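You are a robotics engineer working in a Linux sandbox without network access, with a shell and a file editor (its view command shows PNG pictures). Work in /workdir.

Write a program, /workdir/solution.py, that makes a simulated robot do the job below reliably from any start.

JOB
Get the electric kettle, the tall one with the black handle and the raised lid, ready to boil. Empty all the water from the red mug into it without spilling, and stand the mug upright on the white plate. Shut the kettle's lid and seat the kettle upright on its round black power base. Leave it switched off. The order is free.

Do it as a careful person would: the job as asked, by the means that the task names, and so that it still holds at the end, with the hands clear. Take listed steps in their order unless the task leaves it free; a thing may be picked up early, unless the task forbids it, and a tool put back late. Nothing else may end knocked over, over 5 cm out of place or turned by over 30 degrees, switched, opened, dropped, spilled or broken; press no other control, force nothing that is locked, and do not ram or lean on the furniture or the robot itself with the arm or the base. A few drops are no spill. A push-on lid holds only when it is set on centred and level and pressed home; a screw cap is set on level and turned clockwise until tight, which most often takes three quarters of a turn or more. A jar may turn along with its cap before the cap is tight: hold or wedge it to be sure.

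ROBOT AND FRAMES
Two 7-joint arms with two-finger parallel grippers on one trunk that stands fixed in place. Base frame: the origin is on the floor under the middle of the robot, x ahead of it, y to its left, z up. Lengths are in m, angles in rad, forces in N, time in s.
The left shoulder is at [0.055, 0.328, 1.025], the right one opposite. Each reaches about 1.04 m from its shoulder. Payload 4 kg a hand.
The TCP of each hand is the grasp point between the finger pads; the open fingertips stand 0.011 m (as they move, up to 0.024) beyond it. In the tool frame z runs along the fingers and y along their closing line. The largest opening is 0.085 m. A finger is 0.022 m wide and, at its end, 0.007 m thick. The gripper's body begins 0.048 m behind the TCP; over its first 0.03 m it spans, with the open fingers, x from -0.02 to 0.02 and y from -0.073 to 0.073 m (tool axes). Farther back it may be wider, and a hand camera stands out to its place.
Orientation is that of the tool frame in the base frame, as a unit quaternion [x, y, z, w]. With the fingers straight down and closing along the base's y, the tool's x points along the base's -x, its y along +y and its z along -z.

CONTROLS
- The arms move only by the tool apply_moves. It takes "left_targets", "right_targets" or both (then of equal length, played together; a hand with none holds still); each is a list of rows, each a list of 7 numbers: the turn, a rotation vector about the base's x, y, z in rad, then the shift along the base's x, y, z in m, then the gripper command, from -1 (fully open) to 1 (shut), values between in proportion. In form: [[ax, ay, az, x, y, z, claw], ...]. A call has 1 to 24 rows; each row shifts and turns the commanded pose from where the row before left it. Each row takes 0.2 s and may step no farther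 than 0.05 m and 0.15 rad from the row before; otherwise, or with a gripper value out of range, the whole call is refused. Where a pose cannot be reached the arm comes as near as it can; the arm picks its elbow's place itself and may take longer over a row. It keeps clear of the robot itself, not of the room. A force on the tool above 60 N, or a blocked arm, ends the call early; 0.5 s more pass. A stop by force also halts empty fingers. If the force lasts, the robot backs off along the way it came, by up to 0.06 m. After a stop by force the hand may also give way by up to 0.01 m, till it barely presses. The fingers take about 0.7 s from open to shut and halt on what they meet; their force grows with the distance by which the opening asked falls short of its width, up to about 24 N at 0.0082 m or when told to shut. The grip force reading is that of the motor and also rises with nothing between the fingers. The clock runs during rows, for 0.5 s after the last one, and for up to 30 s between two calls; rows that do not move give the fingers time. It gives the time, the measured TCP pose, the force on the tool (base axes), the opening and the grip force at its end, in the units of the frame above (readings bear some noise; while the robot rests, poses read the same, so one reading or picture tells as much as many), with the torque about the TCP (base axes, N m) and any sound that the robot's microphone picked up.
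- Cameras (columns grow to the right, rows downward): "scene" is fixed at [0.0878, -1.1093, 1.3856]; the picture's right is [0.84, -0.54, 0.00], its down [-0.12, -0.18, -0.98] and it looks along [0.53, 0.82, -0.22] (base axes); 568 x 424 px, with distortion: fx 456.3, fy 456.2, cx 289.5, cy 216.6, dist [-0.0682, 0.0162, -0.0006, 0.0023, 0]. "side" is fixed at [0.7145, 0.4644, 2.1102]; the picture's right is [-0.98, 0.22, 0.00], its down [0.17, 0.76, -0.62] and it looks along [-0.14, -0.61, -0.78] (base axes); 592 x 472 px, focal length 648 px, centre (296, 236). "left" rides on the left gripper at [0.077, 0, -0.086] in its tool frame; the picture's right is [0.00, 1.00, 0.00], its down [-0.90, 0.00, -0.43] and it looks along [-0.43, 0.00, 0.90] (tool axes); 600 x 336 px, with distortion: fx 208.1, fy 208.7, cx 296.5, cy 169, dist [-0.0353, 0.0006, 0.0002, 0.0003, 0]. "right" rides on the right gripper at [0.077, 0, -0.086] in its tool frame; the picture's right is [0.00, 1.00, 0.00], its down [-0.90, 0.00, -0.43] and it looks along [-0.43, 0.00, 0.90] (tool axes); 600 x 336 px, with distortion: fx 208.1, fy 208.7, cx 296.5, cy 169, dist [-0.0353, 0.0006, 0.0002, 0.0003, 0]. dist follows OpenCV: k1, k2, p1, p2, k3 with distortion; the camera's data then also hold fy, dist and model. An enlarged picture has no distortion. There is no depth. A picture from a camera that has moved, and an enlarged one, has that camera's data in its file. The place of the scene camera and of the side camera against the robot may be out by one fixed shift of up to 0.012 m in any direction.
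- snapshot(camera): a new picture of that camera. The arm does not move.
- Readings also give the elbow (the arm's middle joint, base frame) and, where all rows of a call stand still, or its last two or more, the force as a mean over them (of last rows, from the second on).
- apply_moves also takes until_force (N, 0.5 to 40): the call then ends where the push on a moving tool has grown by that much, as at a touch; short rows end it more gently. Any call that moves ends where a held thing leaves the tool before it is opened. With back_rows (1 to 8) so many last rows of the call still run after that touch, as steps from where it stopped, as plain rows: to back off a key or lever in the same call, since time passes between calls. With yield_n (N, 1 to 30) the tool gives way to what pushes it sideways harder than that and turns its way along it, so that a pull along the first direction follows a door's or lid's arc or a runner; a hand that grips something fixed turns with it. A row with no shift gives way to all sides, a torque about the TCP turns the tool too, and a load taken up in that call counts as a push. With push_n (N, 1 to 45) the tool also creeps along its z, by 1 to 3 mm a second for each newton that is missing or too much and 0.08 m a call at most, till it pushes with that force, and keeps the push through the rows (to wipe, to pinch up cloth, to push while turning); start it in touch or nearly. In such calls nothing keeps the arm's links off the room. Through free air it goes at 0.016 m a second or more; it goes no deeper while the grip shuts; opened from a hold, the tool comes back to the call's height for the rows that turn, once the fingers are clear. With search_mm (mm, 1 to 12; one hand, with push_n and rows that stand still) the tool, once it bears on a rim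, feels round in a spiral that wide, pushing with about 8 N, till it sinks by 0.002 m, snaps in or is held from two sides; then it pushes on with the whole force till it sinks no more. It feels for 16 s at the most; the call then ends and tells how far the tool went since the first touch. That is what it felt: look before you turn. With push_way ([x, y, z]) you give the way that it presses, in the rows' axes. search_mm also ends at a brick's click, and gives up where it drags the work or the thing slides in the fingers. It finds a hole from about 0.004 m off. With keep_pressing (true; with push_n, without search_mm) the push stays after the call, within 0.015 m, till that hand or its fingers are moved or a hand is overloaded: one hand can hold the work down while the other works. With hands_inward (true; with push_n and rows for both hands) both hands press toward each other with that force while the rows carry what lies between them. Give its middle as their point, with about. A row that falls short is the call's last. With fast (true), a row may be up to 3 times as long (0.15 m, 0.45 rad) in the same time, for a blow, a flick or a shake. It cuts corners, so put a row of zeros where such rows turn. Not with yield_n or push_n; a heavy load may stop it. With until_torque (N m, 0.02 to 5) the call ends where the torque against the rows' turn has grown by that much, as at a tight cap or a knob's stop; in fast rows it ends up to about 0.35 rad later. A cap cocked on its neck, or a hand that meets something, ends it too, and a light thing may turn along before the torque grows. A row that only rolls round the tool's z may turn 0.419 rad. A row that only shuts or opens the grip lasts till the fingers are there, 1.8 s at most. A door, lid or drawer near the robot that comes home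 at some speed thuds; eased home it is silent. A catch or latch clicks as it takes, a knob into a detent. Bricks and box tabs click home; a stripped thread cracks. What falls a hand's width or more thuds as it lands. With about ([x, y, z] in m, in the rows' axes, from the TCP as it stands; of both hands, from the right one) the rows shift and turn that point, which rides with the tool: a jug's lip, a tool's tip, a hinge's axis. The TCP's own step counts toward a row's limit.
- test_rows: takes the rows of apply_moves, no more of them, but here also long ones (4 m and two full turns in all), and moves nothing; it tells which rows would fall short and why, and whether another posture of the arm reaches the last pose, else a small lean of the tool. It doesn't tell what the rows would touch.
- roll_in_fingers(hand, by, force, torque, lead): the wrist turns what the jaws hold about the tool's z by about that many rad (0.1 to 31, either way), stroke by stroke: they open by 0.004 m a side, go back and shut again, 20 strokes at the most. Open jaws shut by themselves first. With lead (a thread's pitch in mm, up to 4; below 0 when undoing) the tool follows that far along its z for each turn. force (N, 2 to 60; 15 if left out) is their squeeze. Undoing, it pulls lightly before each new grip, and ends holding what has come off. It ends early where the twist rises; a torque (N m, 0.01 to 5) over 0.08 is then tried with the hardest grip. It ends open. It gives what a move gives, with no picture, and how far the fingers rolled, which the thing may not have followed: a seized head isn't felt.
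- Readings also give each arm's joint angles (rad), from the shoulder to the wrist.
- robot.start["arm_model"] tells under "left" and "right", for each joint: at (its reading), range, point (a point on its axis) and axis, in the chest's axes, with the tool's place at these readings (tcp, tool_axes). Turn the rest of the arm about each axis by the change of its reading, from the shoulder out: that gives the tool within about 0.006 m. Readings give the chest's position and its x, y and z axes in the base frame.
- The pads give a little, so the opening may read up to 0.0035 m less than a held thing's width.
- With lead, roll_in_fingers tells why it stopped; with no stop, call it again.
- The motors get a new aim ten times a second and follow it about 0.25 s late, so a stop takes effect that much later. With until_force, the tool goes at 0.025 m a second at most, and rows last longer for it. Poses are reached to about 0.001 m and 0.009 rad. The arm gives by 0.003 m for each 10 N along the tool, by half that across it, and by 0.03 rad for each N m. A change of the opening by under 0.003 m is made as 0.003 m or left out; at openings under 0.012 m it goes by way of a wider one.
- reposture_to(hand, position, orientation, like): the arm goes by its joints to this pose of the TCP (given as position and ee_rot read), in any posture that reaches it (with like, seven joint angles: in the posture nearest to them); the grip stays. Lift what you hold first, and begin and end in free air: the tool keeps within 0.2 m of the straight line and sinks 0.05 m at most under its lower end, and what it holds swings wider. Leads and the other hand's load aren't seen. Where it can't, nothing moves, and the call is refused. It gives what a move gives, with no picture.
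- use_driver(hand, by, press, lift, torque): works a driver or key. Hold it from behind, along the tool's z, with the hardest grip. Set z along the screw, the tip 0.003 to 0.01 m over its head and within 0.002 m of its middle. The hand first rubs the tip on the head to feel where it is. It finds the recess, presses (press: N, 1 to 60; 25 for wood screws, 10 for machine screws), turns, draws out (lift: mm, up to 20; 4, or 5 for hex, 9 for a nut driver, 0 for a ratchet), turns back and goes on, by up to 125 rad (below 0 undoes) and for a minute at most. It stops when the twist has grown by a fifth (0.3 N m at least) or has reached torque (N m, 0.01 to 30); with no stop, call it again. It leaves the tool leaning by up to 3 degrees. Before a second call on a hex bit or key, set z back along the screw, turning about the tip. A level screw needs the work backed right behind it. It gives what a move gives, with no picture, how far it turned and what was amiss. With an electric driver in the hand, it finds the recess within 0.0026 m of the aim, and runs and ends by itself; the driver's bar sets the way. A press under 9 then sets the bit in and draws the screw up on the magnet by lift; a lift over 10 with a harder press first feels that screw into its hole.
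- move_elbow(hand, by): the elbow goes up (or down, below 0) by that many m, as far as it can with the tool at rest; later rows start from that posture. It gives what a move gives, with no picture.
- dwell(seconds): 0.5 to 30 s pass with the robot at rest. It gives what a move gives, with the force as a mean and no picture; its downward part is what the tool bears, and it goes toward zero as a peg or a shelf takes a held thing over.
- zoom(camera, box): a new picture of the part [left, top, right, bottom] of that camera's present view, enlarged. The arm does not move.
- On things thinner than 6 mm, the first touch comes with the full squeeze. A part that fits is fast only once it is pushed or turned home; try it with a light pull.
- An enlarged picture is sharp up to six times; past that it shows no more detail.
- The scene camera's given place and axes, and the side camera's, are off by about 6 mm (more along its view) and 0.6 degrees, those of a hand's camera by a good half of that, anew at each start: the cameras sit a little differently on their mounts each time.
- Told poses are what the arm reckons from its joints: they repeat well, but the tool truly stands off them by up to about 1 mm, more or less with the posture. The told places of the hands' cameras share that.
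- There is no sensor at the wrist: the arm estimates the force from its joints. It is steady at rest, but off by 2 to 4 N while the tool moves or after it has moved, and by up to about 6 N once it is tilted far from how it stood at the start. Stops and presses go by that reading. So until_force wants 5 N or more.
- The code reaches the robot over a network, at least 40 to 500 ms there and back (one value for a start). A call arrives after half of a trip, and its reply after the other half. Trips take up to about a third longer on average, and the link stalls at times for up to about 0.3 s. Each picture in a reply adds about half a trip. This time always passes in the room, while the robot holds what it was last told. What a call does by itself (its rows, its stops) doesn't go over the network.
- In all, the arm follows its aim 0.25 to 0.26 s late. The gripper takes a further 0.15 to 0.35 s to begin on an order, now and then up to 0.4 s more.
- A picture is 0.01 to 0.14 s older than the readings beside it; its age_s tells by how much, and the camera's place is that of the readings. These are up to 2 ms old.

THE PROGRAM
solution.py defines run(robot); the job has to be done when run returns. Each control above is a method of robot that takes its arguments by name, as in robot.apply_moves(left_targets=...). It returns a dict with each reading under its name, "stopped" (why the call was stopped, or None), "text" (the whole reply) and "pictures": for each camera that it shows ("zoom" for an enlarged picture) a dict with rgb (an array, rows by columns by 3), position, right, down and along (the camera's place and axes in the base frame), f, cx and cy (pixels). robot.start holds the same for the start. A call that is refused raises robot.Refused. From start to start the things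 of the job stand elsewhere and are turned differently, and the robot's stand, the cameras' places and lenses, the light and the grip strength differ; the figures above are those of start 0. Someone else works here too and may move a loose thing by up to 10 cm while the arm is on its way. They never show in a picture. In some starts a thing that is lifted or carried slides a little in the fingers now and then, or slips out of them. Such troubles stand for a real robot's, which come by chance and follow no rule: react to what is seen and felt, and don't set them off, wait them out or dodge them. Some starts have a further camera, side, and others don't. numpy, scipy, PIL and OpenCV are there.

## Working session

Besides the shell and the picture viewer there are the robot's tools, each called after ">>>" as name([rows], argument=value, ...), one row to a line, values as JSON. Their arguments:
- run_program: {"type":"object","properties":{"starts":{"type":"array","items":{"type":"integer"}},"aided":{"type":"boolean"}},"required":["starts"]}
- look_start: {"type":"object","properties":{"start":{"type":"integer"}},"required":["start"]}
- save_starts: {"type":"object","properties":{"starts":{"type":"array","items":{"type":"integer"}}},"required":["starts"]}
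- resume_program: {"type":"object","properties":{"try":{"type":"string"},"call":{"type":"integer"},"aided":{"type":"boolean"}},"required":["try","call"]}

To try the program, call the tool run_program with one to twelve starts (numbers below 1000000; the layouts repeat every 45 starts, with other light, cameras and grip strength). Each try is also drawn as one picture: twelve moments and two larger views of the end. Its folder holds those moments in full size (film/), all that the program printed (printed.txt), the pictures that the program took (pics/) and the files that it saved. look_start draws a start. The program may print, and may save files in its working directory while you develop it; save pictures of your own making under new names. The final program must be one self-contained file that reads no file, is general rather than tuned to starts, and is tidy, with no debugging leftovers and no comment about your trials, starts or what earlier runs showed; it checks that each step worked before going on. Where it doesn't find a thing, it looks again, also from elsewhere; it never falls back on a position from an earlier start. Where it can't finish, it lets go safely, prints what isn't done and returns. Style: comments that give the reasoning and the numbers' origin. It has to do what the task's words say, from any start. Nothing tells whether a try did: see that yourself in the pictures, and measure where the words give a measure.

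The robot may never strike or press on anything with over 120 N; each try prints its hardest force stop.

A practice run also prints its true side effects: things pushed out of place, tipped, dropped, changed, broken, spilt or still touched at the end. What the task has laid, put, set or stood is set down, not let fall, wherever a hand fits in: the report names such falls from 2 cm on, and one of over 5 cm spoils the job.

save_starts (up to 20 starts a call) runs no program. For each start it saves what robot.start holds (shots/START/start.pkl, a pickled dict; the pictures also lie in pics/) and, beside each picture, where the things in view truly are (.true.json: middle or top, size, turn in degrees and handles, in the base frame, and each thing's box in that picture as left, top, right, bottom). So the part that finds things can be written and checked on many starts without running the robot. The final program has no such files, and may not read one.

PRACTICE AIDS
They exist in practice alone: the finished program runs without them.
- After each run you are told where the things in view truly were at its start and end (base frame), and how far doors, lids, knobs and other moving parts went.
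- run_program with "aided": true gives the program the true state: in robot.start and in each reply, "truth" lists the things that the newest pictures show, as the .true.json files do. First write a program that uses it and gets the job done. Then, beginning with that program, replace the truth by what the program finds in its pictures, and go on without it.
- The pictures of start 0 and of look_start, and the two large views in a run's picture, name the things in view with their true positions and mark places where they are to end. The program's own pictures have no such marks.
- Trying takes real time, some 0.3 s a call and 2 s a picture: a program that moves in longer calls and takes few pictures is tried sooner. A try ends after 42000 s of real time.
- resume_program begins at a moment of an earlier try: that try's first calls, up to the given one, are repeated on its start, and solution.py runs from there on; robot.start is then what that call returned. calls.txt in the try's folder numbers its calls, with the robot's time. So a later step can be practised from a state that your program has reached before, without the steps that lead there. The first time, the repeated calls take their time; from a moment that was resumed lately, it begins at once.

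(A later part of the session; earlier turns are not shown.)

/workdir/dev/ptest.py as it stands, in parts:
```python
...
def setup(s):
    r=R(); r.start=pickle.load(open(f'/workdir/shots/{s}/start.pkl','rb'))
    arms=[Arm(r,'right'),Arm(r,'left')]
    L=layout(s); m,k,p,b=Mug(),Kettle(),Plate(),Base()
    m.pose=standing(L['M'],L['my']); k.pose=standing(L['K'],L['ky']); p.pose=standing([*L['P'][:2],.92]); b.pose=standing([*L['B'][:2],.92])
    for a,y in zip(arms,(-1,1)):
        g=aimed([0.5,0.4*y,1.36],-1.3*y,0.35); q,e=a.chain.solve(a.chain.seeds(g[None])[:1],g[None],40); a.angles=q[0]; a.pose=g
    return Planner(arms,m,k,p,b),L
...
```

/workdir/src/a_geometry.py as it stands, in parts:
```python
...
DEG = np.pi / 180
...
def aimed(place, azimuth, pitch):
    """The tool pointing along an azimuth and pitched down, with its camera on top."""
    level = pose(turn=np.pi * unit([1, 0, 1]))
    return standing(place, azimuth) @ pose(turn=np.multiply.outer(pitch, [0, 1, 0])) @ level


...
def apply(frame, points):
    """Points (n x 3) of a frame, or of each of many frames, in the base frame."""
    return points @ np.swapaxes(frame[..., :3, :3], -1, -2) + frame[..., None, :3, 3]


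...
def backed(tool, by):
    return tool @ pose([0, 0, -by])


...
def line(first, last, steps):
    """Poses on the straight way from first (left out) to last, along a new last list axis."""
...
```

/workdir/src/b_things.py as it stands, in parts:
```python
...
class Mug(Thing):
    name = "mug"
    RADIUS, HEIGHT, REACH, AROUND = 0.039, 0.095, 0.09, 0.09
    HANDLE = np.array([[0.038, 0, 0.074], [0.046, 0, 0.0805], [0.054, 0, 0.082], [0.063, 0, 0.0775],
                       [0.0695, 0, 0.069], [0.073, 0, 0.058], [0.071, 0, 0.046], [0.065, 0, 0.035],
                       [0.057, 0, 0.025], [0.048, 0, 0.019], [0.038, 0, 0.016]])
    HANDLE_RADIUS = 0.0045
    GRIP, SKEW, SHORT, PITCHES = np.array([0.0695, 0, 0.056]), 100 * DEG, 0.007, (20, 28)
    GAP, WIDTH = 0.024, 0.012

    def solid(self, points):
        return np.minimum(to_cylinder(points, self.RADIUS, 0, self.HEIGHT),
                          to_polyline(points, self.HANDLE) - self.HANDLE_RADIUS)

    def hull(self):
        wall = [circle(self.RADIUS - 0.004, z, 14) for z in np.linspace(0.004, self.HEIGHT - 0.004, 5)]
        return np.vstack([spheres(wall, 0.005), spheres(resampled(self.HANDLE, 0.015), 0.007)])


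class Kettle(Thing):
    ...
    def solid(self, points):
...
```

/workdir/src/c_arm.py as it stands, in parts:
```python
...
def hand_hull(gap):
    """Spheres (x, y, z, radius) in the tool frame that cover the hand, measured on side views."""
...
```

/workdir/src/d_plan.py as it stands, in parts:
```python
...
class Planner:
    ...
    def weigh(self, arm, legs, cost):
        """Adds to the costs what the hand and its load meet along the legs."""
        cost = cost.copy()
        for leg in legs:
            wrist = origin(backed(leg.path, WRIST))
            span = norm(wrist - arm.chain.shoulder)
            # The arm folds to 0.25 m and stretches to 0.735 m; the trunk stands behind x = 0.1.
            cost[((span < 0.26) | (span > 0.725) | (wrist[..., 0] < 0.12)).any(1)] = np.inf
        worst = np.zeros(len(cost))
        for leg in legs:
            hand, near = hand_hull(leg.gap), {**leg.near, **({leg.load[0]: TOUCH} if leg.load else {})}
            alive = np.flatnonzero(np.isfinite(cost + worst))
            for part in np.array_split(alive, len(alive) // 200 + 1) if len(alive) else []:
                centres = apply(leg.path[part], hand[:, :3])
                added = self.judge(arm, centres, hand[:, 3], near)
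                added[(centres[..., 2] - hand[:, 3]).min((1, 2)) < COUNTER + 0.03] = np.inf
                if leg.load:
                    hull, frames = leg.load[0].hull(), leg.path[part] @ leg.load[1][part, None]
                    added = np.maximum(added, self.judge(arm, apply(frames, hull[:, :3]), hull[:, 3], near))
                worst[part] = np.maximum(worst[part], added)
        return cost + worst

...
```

```bash
cd /workdir && cat src/h_job.py dev/aid.py dev/aid_eyes.py dev/build.sh
```

```text
# ---------------------------------------------------------------- the job

class Retry(Exception):
    """Something was not as expected; the step begins anew after a fresh look."""


# Places high over the front of the worktop from which a hand sees it all: TCP, azimuth, pitch.
LOOKOUTS = {"right": [([0.45, -0.33, 1.35], 0, 50), ([0.50, -0.10, 1.38], -30, 30), ([0.45, -0.58, 1.36], 30, 30)],
            "left": [([0.45, -0.05, 1.38], -25, 35), ([0.62, 0.20, 1.36], -75, 20), ([0.52, 0.36, 1.36], -62, 20)]}


def change(before, after):
    """How far the things's foot moved and by how much it turned."""
    return norm(origin(after) - origin(before)), norm(turn_between(before, after))


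class Job:
    def __init__(self, robot):
        self.arms = self.right, self.left = Arm(robot, "right"), Arm(robot, "left")
        self.things = self.mug, self.kettle, self.plate, self.base = Mug(), Kettle(), Plate(), Base()
        self.planner = Planner(self.arms, *self.things)
        self.eyes = Eyes(self.arms, *self.things)
        self.emptied = self.latched = False

    # Getting about

    def travel(self, arm, goal, angles=None):
        """From one high pose to another, by the joints if the robot finds a way, else straight."""
        if angles is None:
            angles = arm.chain.postures(goal)[0]
        if arm.reposture(angles, goal):
            return True
        for way in ([goal], [raised(arm, aimed(arm.chain.shoulder + [0.4, 0, 0], 0, 50 * DEG)), goal]):
            path = route([arm.pose, *way], [8] * len(way))[1:]
            if arm.can_follow(path) and not arm.move(path):
                arm.reposture(angles, goal)
                return arm.at(goal)
        return False

    def post(self, arm, number=-1):
        place, azimuth, pitch = LOOKOUTS[arm.side][number]
        goal = aimed(place, azimuth * DEG, pitch * DEG)
        return arm.at(goal) or self.travel(arm, goal)

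    def begin(self, plans, gap):
        """Takes the arm down the first leg of the best plan that the robot itself can follow."""
        for _, plan in plans[:8]:
            arm = plan.arm
            self.post(self.left if arm is self.right else self.right)
            if self.travel(arm, plan.paths[0][0], plan.angles) and arm.can_follow(np.concatenate(plan.paths)):
                arm.set_gap(gap)
                self.go(arm, plan.paths[0])
                return plan
        raise Retry("no way found for the arm")

    def confirm(self, plans):
        """The best plan from the arm's present posture that the robot itself can follow."""
        for _, plan in plans[:12]:
            if plan.arm.can_follow(np.concatenate(plan.paths)):
                return plan
        return None

    def go(self, arm, path, **options):
        stopped = arm.move(path, **options)
        if stopped or not arm.at(np.reshape(path, (-1, 4, 4))[-1]):
            raise Retry(stopped or "the arm fell short")

    def withdraw(self, arm):
        """Backs an empty hand out along its fingers and takes it up."""
        if origin(arm.pose)[2] < HIGH - 0.02:
            ready = backed(arm.pose, 0.1)
            arm.move([ready, raised(arm, ready)], step=0.02)

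    # Taking and setting down

    def take(self, plans, thing, gap, width):
        """Goes in for a grasp in stages, following small shifts of the thing, and shuts the fingers."""
        planned = thing.pose
        plan = self.begin(plans, gap)
        arm, grasp = plan.arm, plan.paths[1][-1]
        for short in (0.05, 0.0, None):
            self.eyes.look(thing)
            moved, swung = change(planned, thing.pose)
            if moved > 0.015 or swung > 12 * DEG:
                raise Retry(f"the {thing.name} has moved")
            if short is not None:
                self.go(arm, backed(thing.grip_moved(planned) @ grasp, short), step=0.012)
        arm.set_gap(0)
        if abs(arm.gap - width) > 0.006:
            arm.set_gap(gap)
            raise Retry(f"the fingers missed the {thing.name}")
        arm.load, arm.hold = thing, inverse(arm.pose) @ thing.pose
        return plan

    def carry(self, arm, path, **options):
        stopped = arm.move(path, **{"step": 0.015, "turn": 0.06, **options})
        print("carry", arm.gap, stopped, arm.robot.brief())
        if stopped:
            raise Retry(stopped)

    def lower(self, arm, force):
        arm.move(shifted(arm.pose, -0.035 * UP), step=0.003, until_force=force)

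    def release(self, arm, gap):
        arm.load = None
        arm.set_gap(gap)

    # The steps

    def empty_mug(self):
        arm = self.right
        self.eyes.look(self.mug, self.kettle)
        plans = self.planner.fetch_and_pour(arm)
        if not plans:
            return self.rearrange(lambda: self.planner.fetch_and_pour(arm))
        self.take(plans, self.mug, OPEN, 2 * Mug.RADIUS)
        self.carry(arm, shifted(arm.pose, 0.015 * UP), step=0.005)
        self.eyes.look(self.mug, self.kettle)
        plan = self.confirm(self.planner.pour(arm))
        self.carry(arm, np.concatenate(plan.paths[:2]))
        self.eyes.look(self.mug, self.kettle)
        self.carry(arm, plan.paths[2][:4], turn=0.04)
        self.eyes.look(self.mug)
        self.carry(arm, plan.paths[2][4:], turn=0.04)
        arm.rest(2)
        self.eyes.look(self.mug)
        self.emptied = True
        self.carry(arm, np.concatenate([plan.paths[2][::-1], plan.paths[1][:-4:-1]]), turn=0.1)

    def place_mug(self):
        arm = self.right
        if not arm.load:
            self.eyes.look(self.mug, self.plate)
            self.take(self.planner.fetch_and_put(arm, self.plate.place + Plate.FLOOR * UP), self.mug, OPEN, 2 * Mug.RADIUS)
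        for _ in range(3):
            self.eyes.look(self.mug, self.plate)
            spot = self.plate.place + Plate.FLOOR * UP
            plan = self.confirm(self.planner.put_down(arm, spot))
            self.carry(arm, np.concatenate([plan.paths[0], plan.paths[1][:-1], [shifted(plan.paths[1][-1], 0.025 * UP)]]))
            self.eyes.look(self.mug, self.plate)
            if norm((self.mug.place - self.plate.place)[:2]) < 0.01:
                break
        self.lower(arm, 6)
        self.release(arm, OPEN)
        self.withdraw(arm)
        self.eyes.look(self.mug, self.plate)

    def shut_lid(self):
        kettle = self.kettle
        self.eyes.look(kettle)
        if kettle.lid > 20 * DEG:
            before = kettle.pose
            plan = self.begin(self.best(self.planner.nudge), 0)
            self.eyes.look(kettle)
            if change(before, kettle.pose)[0] > 0.008:
                raise Retry("the kettle has moved")
            self.go(plan.arm, plan.paths[1], step=0.008)
            self.go(plan.arm, plan.paths[2])
            self.eyes.look(kettle)
            if kettle.lid > 20 * DEG:
                raise Retry("the lid stayed up")
        before = kettle.pose
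        plan = self.begin(self.best(self.planner.press), 0)
        arm = plan.arm
        self.eyes.look(kettle)
        if change(before, kettle.pose)[0] > 0.005:
            raise Retry("the kettle has moved")
        arm.move(shifted(plan.paths[1][-1], -0.012 * UP), step=0.004, until_force=6)
        print("touch", origin(arm.pose) - origin(plan.paths[1][-1]), arm.force, arm.robot.brief())
        for _ in range(14):
            self.latched = "click" in arm.text
            if self.latched or arm.force[2] > 50:
                break
            arm.play(arm.steps(shifted(arm.pose, -0.003 * UP)[None]))
            print("press", origin(arm.pose) - origin(plan.paths[1][-1]), arm.force, arm.robot.brief())
        arm.move(plan.paths[2])
        if not self.latched:
            raise Retry("the lid did not click")

    def best(self, planning):
        return planning(self.right) or planning(self.left)

    def rearrange(self, planning):
        """Turns the kettle on the spot to where the given planning succeeds."""
        kettle, turns, costs = self.kettle, [], []
        before = kettle.pose
        for turn in np.arange(-150, 151, 25) * DEG:
            kettle.pose = before @ standing([0, 0, 0], turn)
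            plans = planning() if turn else None
            if plans:
                turns.append(turn)
                costs.append(plans[0][0] + 0.5 * abs(turn))
        kettle.pose = before
        plans = sorted((pair for arm in self.arms for pair in self.planner.swivel(arm, np.array(turns), np.array(costs))),
                       key=lambda pair: pair[0])
        plan = self.take(plans, kettle, HANDLE_GAP, HANDLE_HOLD)
        arm = plan.arm
        self.carry(arm, arm.pose @ inverse(plan.paths[1][-1]) @ plan.paths[2])
        self.release(arm, HANDLE_GAP)
        self.withdraw(arm)
        self.post(arm)
        raise Retry("the kettle had to be turned first")

    def seat_kettle(self):
        kettle, base, arm = self.kettle, self.base, self.right
        self.eyes.look(kettle, base, self.mug)
        plans = self.planner.fetch_and_seat(arm)
        if not plans or plans[0][0] > 2.5:
            return self.rearrange(lambda: self.planner.fetch_and_seat(arm))
        self.take(plans, kettle, HANDLE_GAP, HANDLE_HOLD)
        self.carry(arm, shifted(arm.pose, 0.03 * UP), step=0.005)
        for _ in range(2):
            self.eyes.look(kettle)
            self.carry(arm, standing(kettle.place * [1, 1, 0] + (COUNTER + 0.025) * UP, yaw_of(kettle.pose)) @ inverse(arm.hold))
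        self.eyes.look(kettle, base)
        plan = self.confirm(self.planner.seat(arm))
        self.carry(arm, np.concatenate(plan.paths[:2]))
        for height in (0.02, 0.012):
            self.eyes.look(kettle, base)
            self.carry(arm, shifted(base.seat() @ standing([0, 0, 0], yaw_of(kettle.pose)), height * UP) @ inverse(arm.hold))
        self.eyes.look(kettle)
        self.lower(arm, 10)
        print("down", arm.force, arm.robot.brief(), base.place)
        self.release(arm, HANDLE_GAP)
        self.withdraw(arm)
        self.eyes.look(kettle)
        print("seated", (kettle.place - base.place).round(4), arm.robot.brief())

    def survey(self):
        for arm in self.arms:
            arm.move(raised(arm, turned(arm.pose, origin(arm.pose), [0, -25 * DEG, 0])))
        self.post(self.left)
        for arm in self.arms:
            for number in range(len(LOOKOUTS[arm.side])):
                self.post(arm, number)
                self.eyes.survey(arm)

    def work(self):
        for step in (self.survey, self.empty_mug, self.place_mug, self.shut_lid, self.seat_kettle):
            for _ in range(4):
                try:
                    print("--", step.__name__)
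                    step()
                    break
                except Retry as reason:
                    print("RETRY", reason, self.right.robot.brief())
                    for arm in self.arms:
                        if arm.load:
                            arm.rest(2)
                            print("held", arm.gap, arm.robot.brief())
                            self.eyes.look(arm.load)
                            if arm.gap > 0.015:
                                return
                            self.release(arm, 0.05)
                        self.withdraw(arm)
            else:
                return
        self.post(self.right)


class Spy:
    """Dev only: keeps the truth of every reply and prints what is worth knowing."""
    def __init__(s, robot):
        s.r = robot; s.start = robot.start; s.Refused = robot.Refused; s.T = {}; s.n = 0; s.pics = []; s.last = {}; s.t = 0
        s.take(robot.start, 'start')
    def take(s, r, name):
        s.t = r.get('time', s.t); s.fresh = set()
        for t in r.get('truth', []): s.T[t['name']] = t; s.fresh.add(t['name'])
        for l in r['text'].split('\n'):
            if not l.startswith(('time', 'left_', 'right_', 'chest', 'truth', 'right joints', 'left joints')) and name not in ('zoom', 'snapshot', 'start') and 'would reach' not in l and 'every row' not in l and 'as much as was asked' not in l:
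                print(f'   [{s.n}] >', l[:250])
        return r
    def __getattr__(s, name):
        def call(**k):
            s.n += 1
            return s.take(getattr(s.r, name)(**k), name)
        return call
    def brief(s):
        f = lambda n: (s.T[n]['centre'], s.T[n].get('yaw'), s.T[n].get('tilt')) if n in s.T else None
        return f"t{s.t} M{f('mug')} K{f('electric kettle')} lid {s.T.get('kettle lid', {}).get('now')}"


def true_pose(T, name):
    t = T[{'mug': 'mug', 'kettle': 'electric kettle', 'plate': 'side plate', 'power base': 'kettle base'}[name]]
    c, yaw = np.array(t['centre']), t['yaw'] * DEG
    if name == 'mug':
        return standing(c - 0.019 * heading(yaw) - 0.0475 * UP, yaw)
    if name == 'kettle':
        if t['tilt'] == 0 or 'kettle switch' not in T:
            return standing(c - 0.027 * heading(yaw) - 0.1105 * UP, yaw)
        z = unit(np.array(T['kettle lid']['pivot']) - T['kettle switch']['pivot'])
        x = unit(heading(yaw) - z * (z @ heading(yaw))); out = np.eye(4); out[:3, :3] = np.column_stack([x, np.cross(z, x), z])
        out[:3, 3] = c - 0.027 * x - 0.1105 * z
        return out
    return standing(c - (0.01 if name == 'plate' else 0.0115) * UP)


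import pickle
class Eyes:
    """Dev only: takes the pictures, but believes the truth."""
    def __init__(s, arms, *things):
        s.arms, s.things, s.robot = arms, things, arms[0].robot
        s.cameras = [Camera(a) for a in arms]; s.log = []
        s.sync(things)
    def sync(s, things):
        for t in things:
            arm = next((a for a in s.arms if a.load is t), None)
            new = true_pose(s.robot.T, t.name)
            if t.name == 'mug' and not arm and (s.robot.T['mug']['tilt'] > 30 or new[2, 3] < 0.85): raise Failed('mug down')
            if arm and t.name == 'mug':
                m = s.robot.T['mug']; c = apply(t.pose, np.array([[0.019, 0, 0.0475]]))[0]; d = np.array(m['centre']) - c
                if norm(d) > 0.003 or abs(m['tilt'] - tilt_of(t.pose) / DEG) > 2.5: print('MUG SLID', d.round(4), m['tilt'], tilt_of(t.pose) / DEG)
                new = shifted(t.pose, d)
            elif t.pose is not None and not arm and norm(origin(new) - t.place) > 0.006: print('MOVED', t.name, (origin(new) - t.place).round(3))
            t.pose = new
            if arm: arm.hold = inverse(arm.pose) @ new
            if t.name == 'kettle': t.lid = s.robot.T['kettle lid']['now'] * DEG
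    def note(s, view, what):
        if view: s.log.append(dict(side=view.camera.arm.side, what=what, tool=view.tool, T={k: v for k, v in s.robot.T.items() if 'kettle' in k or k in ('mug', 'side plate')},
                                   guess={t.name: t.pose for t in s.things}, arms={a.side: (a.pose, a.angles, a.gap, a.load and a.load.name) for a in s.arms}, n=s.robot.n))
    def frame(s, t):
        return apply(t.pose, np.vstack([circle(t.RADIUS + (0.075 if t.name == 'kettle' else 0.05 if t.name == 'mug' else 0.02), z, 12) for z in (-0.01, t.HEIGHT + (0.1 if t.name == 'kettle' and t.lid > 0.5 else 0.02))]))
    def survey(s, arm):
        c = s.cameras[s.arms.index(arm)]
        s.note(c.wide(), 'survey'); s.sync(s.things)
        for t in s.things: s.note(c.close_up(s.frame(t)), 'survey ' + t.name)
    def look(s, *things):
        for t in things:
            for c in s.cameras: s.note(c.close_up(s.frame(t)), t.name)
        s.sync(things)

def run(robot):
    import sys, traceback
    real = sys.stdout; sys.stdout = open('out.txt', 'w')
    job = Job(Spy(robot))
    try: job.work()
    except Exception: traceback.print_exc(file=sys.stdout)
    finally:
        pickle.dump(job.eyes.log, open('log.pkl', 'wb'))
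        sys.stdout.close(); sys.stdout = real
#!/bin/bash
# usage: build.sh [extra dev files...]   -> solution.py
cd /workdir; cat src/*.py "$@" > solution.py; python3 -m py_compile solution.py
```

```bash
cd /workdir && cat dev/ptest.py dev/ptest2.py dev/lay.py dev/data.py dev/tab.py dev/pm.py; ls runs; sed -n 1,80p runs/015_start0/calls.txt | cut -c1-160
```

```text
import sys,pickle,time,glob
sys.path.insert(0,'/workdir/dev')
exec(''.join(open(f).read() for f in sorted(glob.glob('/workdir/src/[a-d]_*.py'))))
from lay import layout
class R: pass
def setup(s):
    r=R(); r.start=pickle.load(open(f'/workdir/shots/{s}/start.pkl','rb'))
    arms=[Arm(r,'right'),Arm(r,'left')]
    L=layout(s); m,k,p,b=Mug(),Kettle(),Plate(),Base()
    m.pose=standing(L['M'],L['my']); k.pose=standing(L['K'],L['ky']); p.pose=standing([*L['P'][:2],.92]); b.pose=standing([*L['B'][:2],.92])
    for a,y in zip(arms,(-1,1)):
        g=aimed([0.5,0.4*y,1.36],-1.3*y,0.35); q,e=a.chain.solve(a.chain.seeds(g[None])[:1],g[None],40); a.angles=q[0]; a.pose=g
    return Planner(arms,m,k,p,b),L
def ap(T): z=T[:3,2]; return '%4d/%2d'%(np.degrees(bearing(z)),np.degrees(np.arcsin(-z[2])))
if __name__=='__main__':
  for s in eval(sys.argv[1]):
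    P,L=setup(s); r,l=P.arms; t=time.time(); out='%2d my%5d ky%5d'%(s,np.degrees(L['my']),np.degrees(L['ky']))
    f=P.fetch_and_pour(r)
    out+=' | pour '+('%.2f h%.2f g %s p %s>%s'%(f[0][0],f[0][1].paths[4][-1][2,3]-1.139,ap(f[0][1].paths[1][-1]),ap(f[0][1].paths[3][-1]),ap(f[0][1].paths[4][-1])) if f else 'NONE'.ljust(30))+' %.0fs'%(time.time()-t); t=time.time()
    if len(sys.argv)>2: print(out,flush=True); continue
    P.mug.pose=standing(P.plate.place+[0,0,.009],np.pi)
    f=P.nudge(r); out+=' | nudge '+('%.2f %s'%(f[0][0],ap(f[0][1].paths[1][-1])) if f else 'NONE')
    P.kettle.lid=3*DEG
    f=P.press(r); out+=' | press '+('%.2f %s'%(f[0][0],ap(f[0][1].paths[1][-1])) if f else 'NONE'); t=time.time()
    f=P.fetch_and_seat(r); out+=' | seat '+('%.2f %s>%s z%.2f'%(f[0][0],ap(f[0][1].paths[1][-1]),ap(f[0][1].paths[4][-1]),f[0][1].paths[3][0][2,3]) if f else 'NONE')+' %.0fs'%(time.time()-t)
    print(out,flush=True)
import sys; sys.path.insert(0,'/workdir/dev')
from ptest import *
for s in eval(sys.argv[1]):
    P,L=setup(s); r,l=P.arms; t=time.time(); out='%2d my%5d ky%5d'%(s,np.degrees(L['my']),np.degrees(L['ky']))
    g=P.by_handle(P.mug); ok=[len(P.rank(a,approach(a,g),g.costs)) for a in (r,l)]
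    f=P.fetch(r,g,P.pours)
    def show(f):
        p=f[0]; H=inverse(p.paths[1][-1])@P.mug.pose; M=p.paths[4][-1]@H; lip=apply(M,circle(.039,.095,36))[:,2].min()-1.139
        return '%.2f h%.3f g %s p %s>%s'%(p.cost,lip,ap(p.paths[1][-1]),ap(p.paths[3][-1]),ap(p.paths[4][-1]))
    out+=' grasp %s | pour '%ok+(show(f) if f else 'NONE'.ljust(30))
    if not f:
        res=[]
        for y in (100,-60):
            P.mug.pose=standing(L['M'],y*DEG); f=P.fetch(r,g,P.pours); res.append('%d: %s'%(y,show(f) if f else '-'))
        out+=str(res)
    print(out,'%.0fs'%(time.time()-t),flush=True)
import sys; sys.path.insert(0,'/workdir/dev')
from tab import truth
import numpy as np
def hd(a): return np.array([np.cos(a),np.sin(a),0])
def layout(s):
    T=truth(s); o=None
    for n,off in (('insulating tape',(0,0)),('screw dish',(.12,.2)),('gas union',(.02,.35)),('cross-head screwdriver',(-.05,.56))):
        if n in T: o=np.array(T[n]['centre'][:2])-off; break
    m,k,p,b=[T[n] for n in ['mug','electric kettle','side plate','kettle base']]
    my,ky=np.radians(m['yaw']),np.radians(k['yaw'])
    M=np.array(m['centre'])-0.019*hd(my); K=np.array(k['centre'])-0.027*hd(ky); M[2]=K[2]=0.92
    return dict(o=o,M=M,my=my,K=K,ky=ky,P=np.array(p['centre']),B=np.array(b['centre']),bt=b['tilt'])
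if __name__=='__main__':
  import cv2
  im=np.full((1000,1400,3),255,np.uint8)
  def uv(p): return (int(500-p[1]*900),int(550-p[0]*900))
  for s in range(45):
    L=layout(s); o=L['o']
    f=lambda v:'(%5.2f %5.2f)'%tuple(v[:2])
    print(s,'o',f(o),'M',f(L['M']),int(np.degrees(L['my'])),'K',f(L['K']),int(np.degrees(L['ky'])),'P',f(L['P']),'B',f(L['B']),L['bt'])
    for n,c,r in (('M',(0,0,255),.039),('K',(0,160,0),.066),('P',(255,0,0),.1),('B',(0,0,0),.078)):
        cv2.circle(im,uv(L[n][:2]-o),int(r*900),c,1); cv2.putText(im,str(s),uv(L[n][:2]-o),0,0.4,c,1)
  cv2.line(im,uv((.44,.5)),uv((.44,-1)),(0,0,0),2); cv2.line(im,uv((-.15,.5)),uv((-.15,-1)),(0,0,0),2)
  cv2.circle(im,uv((.13,-.85)),6,(255,0,255),-1); cv2.circle(im,uv((.35,-.17)),90,(255,0,255),2)
  cv2.imwrite('/workdir/v/a.png',im[100:800,500:])
import sys,glob,pickle,json,os
sys.path.insert(0,'/workdir/dev')
exec(''.join(open(f).read() for f in sorted(glob.glob('/workdir/src/[a-g]_*.py')))+open('/workdir/dev/aid.py').read())
from mont import mont
class O: pass
def loadpic(f):
    p=json.load(open(f[:-4]+'.json')); p['rgb']=cv2.imread(f)[:,:,::-1].copy(); return p
def views(run):
    d=glob.glob(f'/workdir/runs/{run}')[0]; log=pickle.load(open(d+'/log.pkl','rb'))
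    al=[f for f in sorted(glob.glob(f'{d}/pics/*.png')) if '/000_' not in f]
    cams={}
    for side in ('left','right'):
        c=O(); c.arm=O(); c.arm.side=side; c.error=np.zeros(6); cams[side]=c
    out=[]
    for e,f in zip(log,al):
        c=cams[e['side']]; c.arm.pose=e['tool']; v=View(c,loadpic(f)); v.e=e; v.f=f; out.append(v)
    return out
def plane(v,frame,xr,zr,res,grid=0.01,gamma=0.7):
    xs=np.arange(*xr,res); zs=np.arange(zr[1],zr[0],-res)
    X=np.stack(np.broadcast_arrays(xs[None],0*xs[None],zs[:,None]),-1)
    uv=v.project(X@frame[:3,:3].T+origin(frame)).astype(np.float32)
    im=cv2.remap(v.rgb[:,:,::-1].copy(),uv[...,0],uv[...,1],cv2.INTER_CUBIC); im=(255*(im/255.)**gamma).astype(np.uint8); ov=im.copy()
    for x in np.arange(np.ceil(xr[0]/grid)*grid,xr[1],grid):
        u=int(round((x-xr[0])/res)); cv2.line(ov,(u,0),(u,im.shape[0]),(0,255,0),1); cv2.putText(im,f'{x*1000:.0f}',(u+2,12),0,0.4,(0,255,255),1)
    for z in np.arange(np.ceil(zr[0]/grid)*grid,zr[1],grid):
        w=int(round((zr[1]-z)/res)); cv2.line(ov,(0,w),(im.shape[1],w),(0,255,0),1); cv2.putText(im,f'{z*1000:.0f}',(2,w-2),0,0.4,(0,255,255),1)
    return cv2.addWeighted(im,0.75,ov,0.25,0)
import json,glob,pickle,numpy as np
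def truth(s):
    T={}
    for f in glob.glob(f'/workdir/shots/{s}/pics/*.true.json'):
        for t in json.load(open(f))['things']: T[t['name']]=t
    return T
if __name__=='__main__':
  for s in range(60):
    T=truth(s); d=pickle.load(open(f'shots/{s}/start.pkl','rb'))
    m,k,p,b,l=[T.get(n) for n in ['mug','electric kettle','side plate','kettle base','kettle lid']]
    print(s,'M',m['centre'],m['yaw'],m['size'],'K',k['centre'],k['yaw'],k['size'],'P',p['centre'][:2],p['size'][0],'B',b['centre'][:2],b['yaw'],l['now'],'side' in d['pictures'])
  for s in range(60):
    d=pickle.load(open(f'shots/{s}/start.pkl','rb'));T=truth(s)
    print(s,d['right_position'],d['chest position'],d['pictures']['scene']['position'],d['pictures']['scene']['along'],d['pictures']['scene']['f'],d['pictures']['scene']['rgb'].shape,d['pictures']['right']['f'],d['pictures']['right']['rgb'].shape,T['screw dish']['centre'] if 'screw dish' in T else None, T['screw dish']['yaw'] if 'screw dish' in T else None)
import sys,glob; sys.path.insert(0,'/workdir/dev')
from mont import mont
# usage: pm.py RUN "[indices by order, start pictures left out]" cols scale
run=sys.argv[1]; cols=int(sys.argv[3]); sc=float(sys.argv[4]) if len(sys.argv)>4 else 1
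d=glob.glob(f'/workdir/runs/{run}*')[0]
al=[f for f in sorted(glob.glob(f'{d}/pics/*.png')) if '/000_' not in f]
ids=range(len(al)) if sys.argv[2]=='all' else eval(sys.argv[2])
fs=[al[i] for i in ids if -len(al)<=i<len(al)]
mont(fs,'/workdir/v/a.png',cols,sc,[f'{i}' for i in ids][:len(fs)]); print(len(al))
004_start3
005_start27
006_start27
007_start27
009_start15
009_start36
009_start38
009_start7
010_start38
011_start27
012_start0
013_start0
014_start10
014_start28
014_start35
015_start0
016_start0
017_start0
018_start1
018_start2
018_start3
018_start4
1 2.3 s apply_moves
2 5.6 s apply_moves
3 19.0 s reposture_to
4 28.6 s reposture_to
5 28.8 s snapshot
6 29.1 s zoom
7 29.4 s zoom
8 29.8 s zoom
9 30.1 s zoom
10 30.6 s test_rows
11 30.9 s test_rows
12 31.1 s snapshot
13 31.4 s zoom
14 31.8 s zoom
15 32.1 s zoom
16 32.4 s zoom
17 36.7 s reposture_to
18 36.9 s snapshot
19 37.2 s zoom
20 37.5 s zoom
21 37.9 s zoom
22 38.2 s zoom
23 45.8 s reposture_to
24 46.0 s snapshot
25 46.3 s zoom
26 46.6 s zoom
27 47.0 s zoom
28 47.3 s zoom
29 47.8 s test_rows
30 48.0 s test_rows
31 48.2 s snapshot
32 48.6 s zoom
33 48.9 s zoom
34 49.2 s zoom
35 49.5 s zoom
36 56.8 s reposture_to
37 57.0 s snapshot
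38 57.3 s zoom
39 57.6 s zoom
40 57.9 s zoom
41 58.3 s zoom
42 58.6 s zoom
43 58.9 s zoom
44 59.2 s zoom
45 59.5 s zoom
46 70.1 s reposture_to
47 70.3 s test_rows
48 71.2 s apply_moves
49 74.6 s apply_moves
50 74.8 s zoom
51 75.2 s zoom
52 77.2 s apply_moves
53 77.4 s zoom
54 77.8 s zoom
55 80.0 s apply_moves
56 80.2 s snapshot
57 80.5 s zoom
58 82.6 s apply_moves
59 84.5 s apply_moves
60 84.7 s snapshot
61 85.0 s zoom
62 85.3 s zoom
63 85.7 s zoom
64 86.1 s test_rows
65 88.1 s apply_moves
66 90.8 s dwell
67 91.0 s snapshot
68 91.4 s zoom
69 93.0 s apply_moves
70 97.3 s apply_moves
71 97.5 s zoom
72 97.8 s zoom
73 98.2 s zoom
74 98.5 s zoom
75 98.8 s zoom
76 99.2 s zoom
77 99.5 s zoom
78 99.8 s zoom
79 100.2 s zoom
```

```bash
cd /workdir && cat > dev/g1.py <<'E'
import sys; sys.path.insert(0,'/workdir/dev')
from ptest import *
P,L=setup(0); m=Mug(); m.pose=np.eye(4)
for skew in (90,95,100,105,110):
  for pitch in (10,15,20,28,35,45):
    for short in (.007,):
      tool=backed(aimed(m.GRIP,skew*DEG,pitch*DEG),short)
      h=hand_hull(m.GAP); path=line(backed(tool,.1),tool,20); c=apply(path,h[:,:3])
      room=m.solid(c)-h[:,3]; low=(c[...,2]-h[:,3])
      i=np.unravel_index(room.argmin(),room.shape)
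      print(skew,pitch,'room %.4f at step %d sphere %s'%(room.min(),i[0],h[i[1]].round(3)),'low %.3f'%low.min(),h[low[-1].argmin()].round(3))
E
python3 dev/g1.py
```

```text
90 10 room 0.0015 at step 19 sphere [ 0.006 -0.027 -0.027  0.013] low 0.009 [-0.043  0.    -0.088  0.021]
90 15 room 0.0008 at step 19 sphere [ 0.006 -0.027 -0.027  0.013] low 0.018 [-0.043  0.    -0.088  0.021]
90 20 room -0.0000 at step 19 sphere [ 0.006 -0.027 -0.027  0.013] low 0.027 [-0.043  0.    -0.088  0.021]
90 28 room -0.0015 at step 19 sphere [ 0.006 -0.027 -0.027  0.013] low 0.040 [-0.005 -0.018  0.018  0.006]
90 35 room -0.0030 at step 19 sphere [ 0.006 -0.027 -0.027  0.013] low 0.039 [-0.005 -0.018  0.018  0.006]
90 45 room -0.0051 at step 19 sphere [ 0.006 -0.027 -0.027  0.013] low 0.038 [-0.005 -0.018  0.018  0.006]
95 10 room 0.0043 at step 19 sphere [0.005 0.018 0.006 0.006] low 0.009 [-0.043  0.    -0.088  0.021]
95 15 room 0.0043 at step 19 sphere [0.005 0.018 0.006 0.006] low 0.018 [-0.043  0.    -0.088  0.021]
95 20 room 0.0035 at step 19 sphere [ 0.006 -0.027 -0.027  0.013] low 0.027 [-0.043  0.    -0.088  0.021]
95 28 room 0.0017 at step 19 sphere [ 0.006 -0.027 -0.027  0.013] low 0.040 [-0.005 -0.018  0.018  0.006]
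95 35 room 0.0001 at step 19 sphere [ 0.006 -0.027 -0.027  0.013] low 0.039 [-0.005 -0.018  0.018  0.006]
95 45 room -0.0025 at step 19 sphere [ 0.006 -0.027 -0.027  0.013] low 0.038 [-0.005 -0.018  0.018  0.006]
100 10 room 0.0044 at step 19 sphere [0.005 0.018 0.006 0.006] low 0.009 [-0.043  0.    -0.088  0.021]
100 15 room 0.0044 at step 19 sphere [0.005 0.018 0.006 0.006] low 0.018 [-0.043  0.    -0.088  0.021]
100 20 room 0.0044 at step 19 sphere [0.005 0.018 0.006 0.006] low 0.027 [-0.043  0.    -0.088  0.021]
100 28 room 0.0044 at step 19 sphere [ 0.005 -0.018  0.018  0.006] low 0.040 [-0.005 -0.018  0.018  0.006]
100 35 room 0.0032 at step 19 sphere [ 0.006 -0.027 -0.027  0.013] low 0.039 [-0.005 -0.018  0.018  0.006]
100 45 room 0.0003 at step 19 sphere [ 0.006 -0.027 -0.027  0.013] low 0.038 [-0.005 -0.018  0.018  0.006]
105 10 room 0.0035 at step 19 sphere [ 0.005 -0.018  0.018  0.006] low 0.009 [-0.043  0.    -0.088  0.021]
105 15 room 0.0035 at step 19 sphere [ 0.005 -0.018  0.018  0.006] low 0.018 [-0.043  0.    -0.088  0.021]
105 20 room 0.0035 at step 19 sphere [ 0.005 -0.018  0.018  0.006] low 0.027 [-0.043  0.    -0.088  0.021]
105 28 room 0.0035 at step 19 sphere [ 0.005 -0.018  0.018  0.006] low 0.040 [-0.005 -0.018  0.018  0.006]
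105 35 room 0.0035 at step 19 sphere [ 0.005 -0.018  0.018  0.006] low 0.039 [-0.005 -0.018  0.018  0.006]
105 45 room 0.0031 at step 19 sphere [ 0.006 -0.027 -0.027  0.013] low 0.038 [-0.005 -0.018  0.018  0.006]
110 10 room 0.0028 at step 19 sphere [ 0.005 -0.018  0.018  0.006] low 0.009 [-0.043  0.    -0.088  0.021]
110 15 room 0.0028 at step 19 sphere [ 0.005 -0.018  0.018  0.006] low 0.018 [-0.043  0.    -0.088  0.021]
110 20 room 0.0027 at step 19 sphere [ 0.005 -0.018  0.018  0.006] low 0.027 [-0.043  0.    -0.088  0.021]
110 28 room 0.0027 at step 19 sphere [ 0.005 -0.018  0.018  0.006] low 0.040 [-0.005 -0.018  0.018  0.006]
110 35 room 0.0028 at step 19 sphere [ 0.005 -0.018  0.018  0.006] low 0.039 [-0.005 -0.018  0.018  0.006]
110 45 room 0.0029 at step 19 sphere [ 0.005 -0.018  0.018  0.006] low 0.038 [-0.005 -0.018  0.018  0.006]
```

```bash
cd /workdir && sed -i 's/< COUNTER + 0.03\] = np.inf/< COUNTER + 0.02] = np.inf/' src/d_plan.py && sed -i 's/0.007, (20, 28)/0.007, (25, 18, 35)/' src/b_things.py && time python3 dev/ptest2.py "range(0,12)"; python3 dev/lay.py | head -45
```

```text
 0 my  126 ky -170 grasp [0, 0] | pour NONE                          ['100: -', '-60: 7.09 h0.055 g   39/24 p   54/24>  43/-17'] 1s
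 1 my -165 ky -167 grasp [9, 2] | pour 5.84 h0.035 g  -65/18 p   69/18>  39/ 2 2s
 2 my  -28 ky  153 grasp [6, 0] | pour 1.42 h0.035 g   71/24 p   69/24>   4/16 1s
 3 my  -20 ky  162 grasp [6, 0] | pour 2.43 h0.035 g   79/34 p   54/34>  33/-19 1s
 4 my  -84 ky   23 grasp [2, 0] | pour 3.46 h0.020 g   15/34 p   -5/34> -51/-3 1s
 5 my  -86 ky   80 grasp [1, 6] | pour NONE                          ['100: -', '-60: 0.84 h0.020 g   39/34 p   39/34>  -6/-3'] 2s
 6 my   -6 ky   20 grasp [4, 0] | pour 5.32 h0.020 g   93/34 p   -5/34> -51/-3 1s
 7 my -141 ky   73 grasp [0, 4] | pour NONE                          ['100: -', '-60: 1.52 h0.020 g   39/34 p   39/34>  -6/-3'] 3s
 8 my -138 ky    5 grasp [0, 2] | pour NONE                          ['100: -', '-60: 3.75 h0.020 g   39/24 p   -5/24> -70/16'] 2s
 9 my    3 ky -105 grasp [5, 0] | pour NONE                          ['100: -', '-60: -'] 2s
10 my   25 ky   14 grasp [0, 0] | pour NONE                          ['100: 2.32 h0.020 g    0/34 p   49/34>  96/-3', '-60: 5.96 h0.020 g   39/34 p  -35/34> -56/-19'] 2s
11 my -122 ky  113 grasp [2, 4] | pour 2.76 h0.020 g  -22/34 p   54/34>   8/-3 1s
0 o ( 0.60  0.12) M ( 0.51 -0.27) 126 K ( 0.66 -0.08) -170 P ( 0.57 -0.51) B ( 0.83 -0.57) 0
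1 o ( 0.55  0.17) M ( 0.48 -0.20) -165 K ( 0.56 -0.03) -167 P ( 0.51 -0.39) B ( 0.71 -0.41) 6
2 o ( 0.60  0.17) M ( 0.53 -0.17) -28 K ( 0.56  0.01) 153 P ( 0.56 -0.47) B ( 0.68 -0.61) 0
3 o ( 0.55  0.17) M ( 0.47 -0.21) -20 K ( 0.63 -0.00) 162 P ( 0.50 -0.47) B ( 0.76 -0.49) 0
4 o ( 0.60  0.12) M ( 0.57 -0.23) -84 K ( 0.55 -0.06) 23 P ( 0.57 -0.56) B ( 0.79 -0.35) 0
5 o ( 0.70  0.22) M ( 0.62 -0.14) -86 K ( 0.61  0.04) 80 P ( 0.64 -0.39) B ( 0.94 -0.39) 0
6 o ( 0.60  0.12) M ( 0.53 -0.27) -6 K ( 0.57 -0.05) 20 P ( 0.53 -0.46) B ( 0.77 -0.61) 0
7 o ( 0.55  0.07) M ( 0.47 -0.39) -141 K ( 0.59 -0.12) 73 P ( 0.52 -0.62) B ( 0.73 -0.36) 171
8 o ( 0.50 -0.08) M ( 0.47 -0.46) -138 K ( 0.49 -0.26) 5 P ( 0.44 -0.73) B ( 0.76 -0.83) 0
9 o ( 0.60  0.17) M ( 0.50 -0.26) 3 K ( 0.59  0.01) -105 P ( 0.56 -0.51) B ( 0.80 -0.38) 0
10 o ( 0.60  0.17) M ( 0.50 -0.19) 25 K ( 0.60 -0.02) 14 P ( 0.55 -0.50) B ( 0.79 -0.52) 0
11 o ( 0.60  0.17) M ( 0.51 -0.19) -122 K ( 0.66 -0.02) 113 P ( 0.55 -0.47) B ( 0.84 -0.33) 0
12 o ( 0.60  0.17) M ( 0.52 -0.21) 14 K ( 0.60  0.02) 159 P ( 0.56 -0.48) B ( 0.81 -0.52) 0
13 o ( 0.55  0.12) M ( 0.53 -0.24) -95 K ( 0.55 -0.01) -94 P ( 0.51 -0.52) B ( 0.71 -0.39) 5
14 o ( 0.60  0.17) M ( 0.55 -0.24) 147 K ( 0.56 -0.01) 159 P ( 0.60 -0.44) B ( 0.93 -0.56) 0
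15 o ( 0.55  0.17) M ( 0.44 -0.25) 90 K ( 0.62 -0.02) 123 P ( 0.48 -0.48) B ( 0.77 -0.33) 9
16 o ( 0.60  0.12) M ( 0.56 -0.28) 108 K ( 0.57 -0.07) 124 P ( 0.55 -0.46) B ( 0.80 -0.53) 0
17 o ( 0.60  0.17) M ( 0.52 -0.23) -62 K ( 0.64 -0.02) 140 P ( 0.56 -0.49) B ( 0.83 -0.56) 0
18 o ( 0.70  0.22) M ( 0.59 -0.27) 49 K ( 0.62 -0.02) 9 P ( 0.71 -0.49) B ( 0.84 -0.25) 5
19 o ( 0.60  0.12) M ( 0.53 -0.29) -5 K ( 0.58 -0.06) -45 P ( 0.55 -0.52) B ( 0.88 -0.63) 0
20 o ( 0.60  0.17) M ( 0.56 -0.30) 70 K ( 0.55  0.01) -7 P ( 0.58 -0.53) B ( 0.77 -0.38) 3
21 o ( 0.55  0.12) M ( 0.50 -0.31) 175 K ( 0.59 -0.01) -83 P ( 0.57 -0.55) B ( 0.91 -0.60) 0
22 o ( 0.70  0.22) M ( 0.67 -0.17) 78 K ( 0.64  0.02) 78 P ( 0.62 -0.34) B ( 0.89 -0.39) 0
23 o ( 0.60  0.12) M ( 0.54 -0.38) 129 K ( 0.62 -0.01) -107 P ( 0.65 -0.60) B ( 0.81 -0.40) 177
24 o ( 0.55  0.12) M ( 0.47 -0.28) 103 K ( 0.59 -0.08) 29 P ( 0.51 -0.58) B ( 0.80 -0.62) 0
25 o ( 0.55  0.17) M ( 0.46 -0.03) 88 K ( 0.60  0.00) -88 P ( 0.52 -0.49) B ( 0.79 -0.51) 0
26 o ( 0.55  0.17) M ( 0.49 -0.23) 42 K ( 0.58  0.04) -87 P ( 0.50 -0.49) B ( 0.76 -0.55) 0
27 o ( 0.55  0.17) M ( 0.49 -0.22) 102 K ( 0.61  0.01) 172 P ( 0.52 -0.52) B ( 0.72 -0.47) 0
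28 o ( 0.70  0.22) M ( 0.58 -0.17) 20 K ( 0.66  0.04) 74 P ( 0.65 -0.36) B ( 0.91 -0.50) 2
29 o ( 0.60  0.02) M ( 0.50 -0.36) 65 K ( 0.56 -0.11) -16 P ( 0.55 -0.64) B ( 0.80 -0.49) 0
30 o ( 0.70  0.22) M ( 0.68 -0.12) -99 K ( 0.65  0.06) -10 P ( 0.64 -0.41) B ( 0.89 -0.44) 1
31 o ( 0.70  0.22) M ( 0.60 -0.19) -14 K ( 0.65  0.08) -96 P ( 0.65 -0.40) B ( 0.90 -0.37) 2
32 o ( 0.60  0.12) M ( 0.53 -0.23) -90 K ( 0.56 -0.09) -174 P ( 0.57 -0.43) B ( 0.79 -0.50) 0
33 o ( 0.55  0.17) M ( 0.45 -0.20) 50 K ( 0.62  0.03) -173 P ( 0.50 -0.51) B ( 0.79 -0.55) 0
34 o ( 0.70  0.22) M ( 0.63 -0.19) -16 K ( 0.67  0.03) 138 P ( 0.64 -0.49) B ( 0.93 -0.38) 0
35 o ( 0.60  0.12) M ( 0.53 -0.26) 34 K ( 0.56 -0.08) 88 P ( 0.55 -0.46) B ( 0.83 -0.54) 0
36 o ( 0.70  0.22) M ( 0.67 -0.20) 131 K ( 0.65  0.07) -119 P ( 0.68 -0.48) B ( 0.82 -0.45) 10
37 o ( 0.65 -0.03) M ( 0.71 -0.21) 94 K ( 0.57 -0.21) 96 P ( 0.61 -0.66) B ( 0.90 -0.47) 0
38 o ( 0.55  0.12) M ( 0.48 -0.28) -174 K ( 0.59 -0.01) -101 P ( 0.61 -0.58) B ( 0.72 -0.26) 169
39 o ( 0.55  0.17) M ( 0.46 -0.07) -90 K ( 0.58  0.01) -90 P ( 0.51 -0.33) B ( 0.76 -0.33) 10
40 o ( 0.70  0.22) M ( 0.62 -0.14) -82 K ( 0.62  0.04) -24 P ( 0.65 -0.39) B ( 0.88 -0.36) 0
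41 o ( 0.70  0.22) M ( 0.60 -0.16) 19 K ( 0.66  0.02) -180 P ( 0.65 -0.37) B ( 0.94 -0.31) 0
42 o ( 0.55  0.07) M ( 0.51 -0.33) -162 K ( 0.54 -0.12) 39 P ( 0.52 -0.52) B ( 0.74 -0.58) 0
43 o ( 0.60  0.12) M ( 0.55 -0.23) 8 K ( 0.60 -0.03) 166 P ( 0.56 -0.50) B ( 0.84 -0.54) 0
44 o ( 0.60  0.12) M ( 0.53 -0.23) -90 K ( 0.63 -0.07) 47 P ( 0.55 -0.44) B ( 0.79 -0.52) 1
real	0m20.450s
user	0m26.732s
sys	0m0.544s
```

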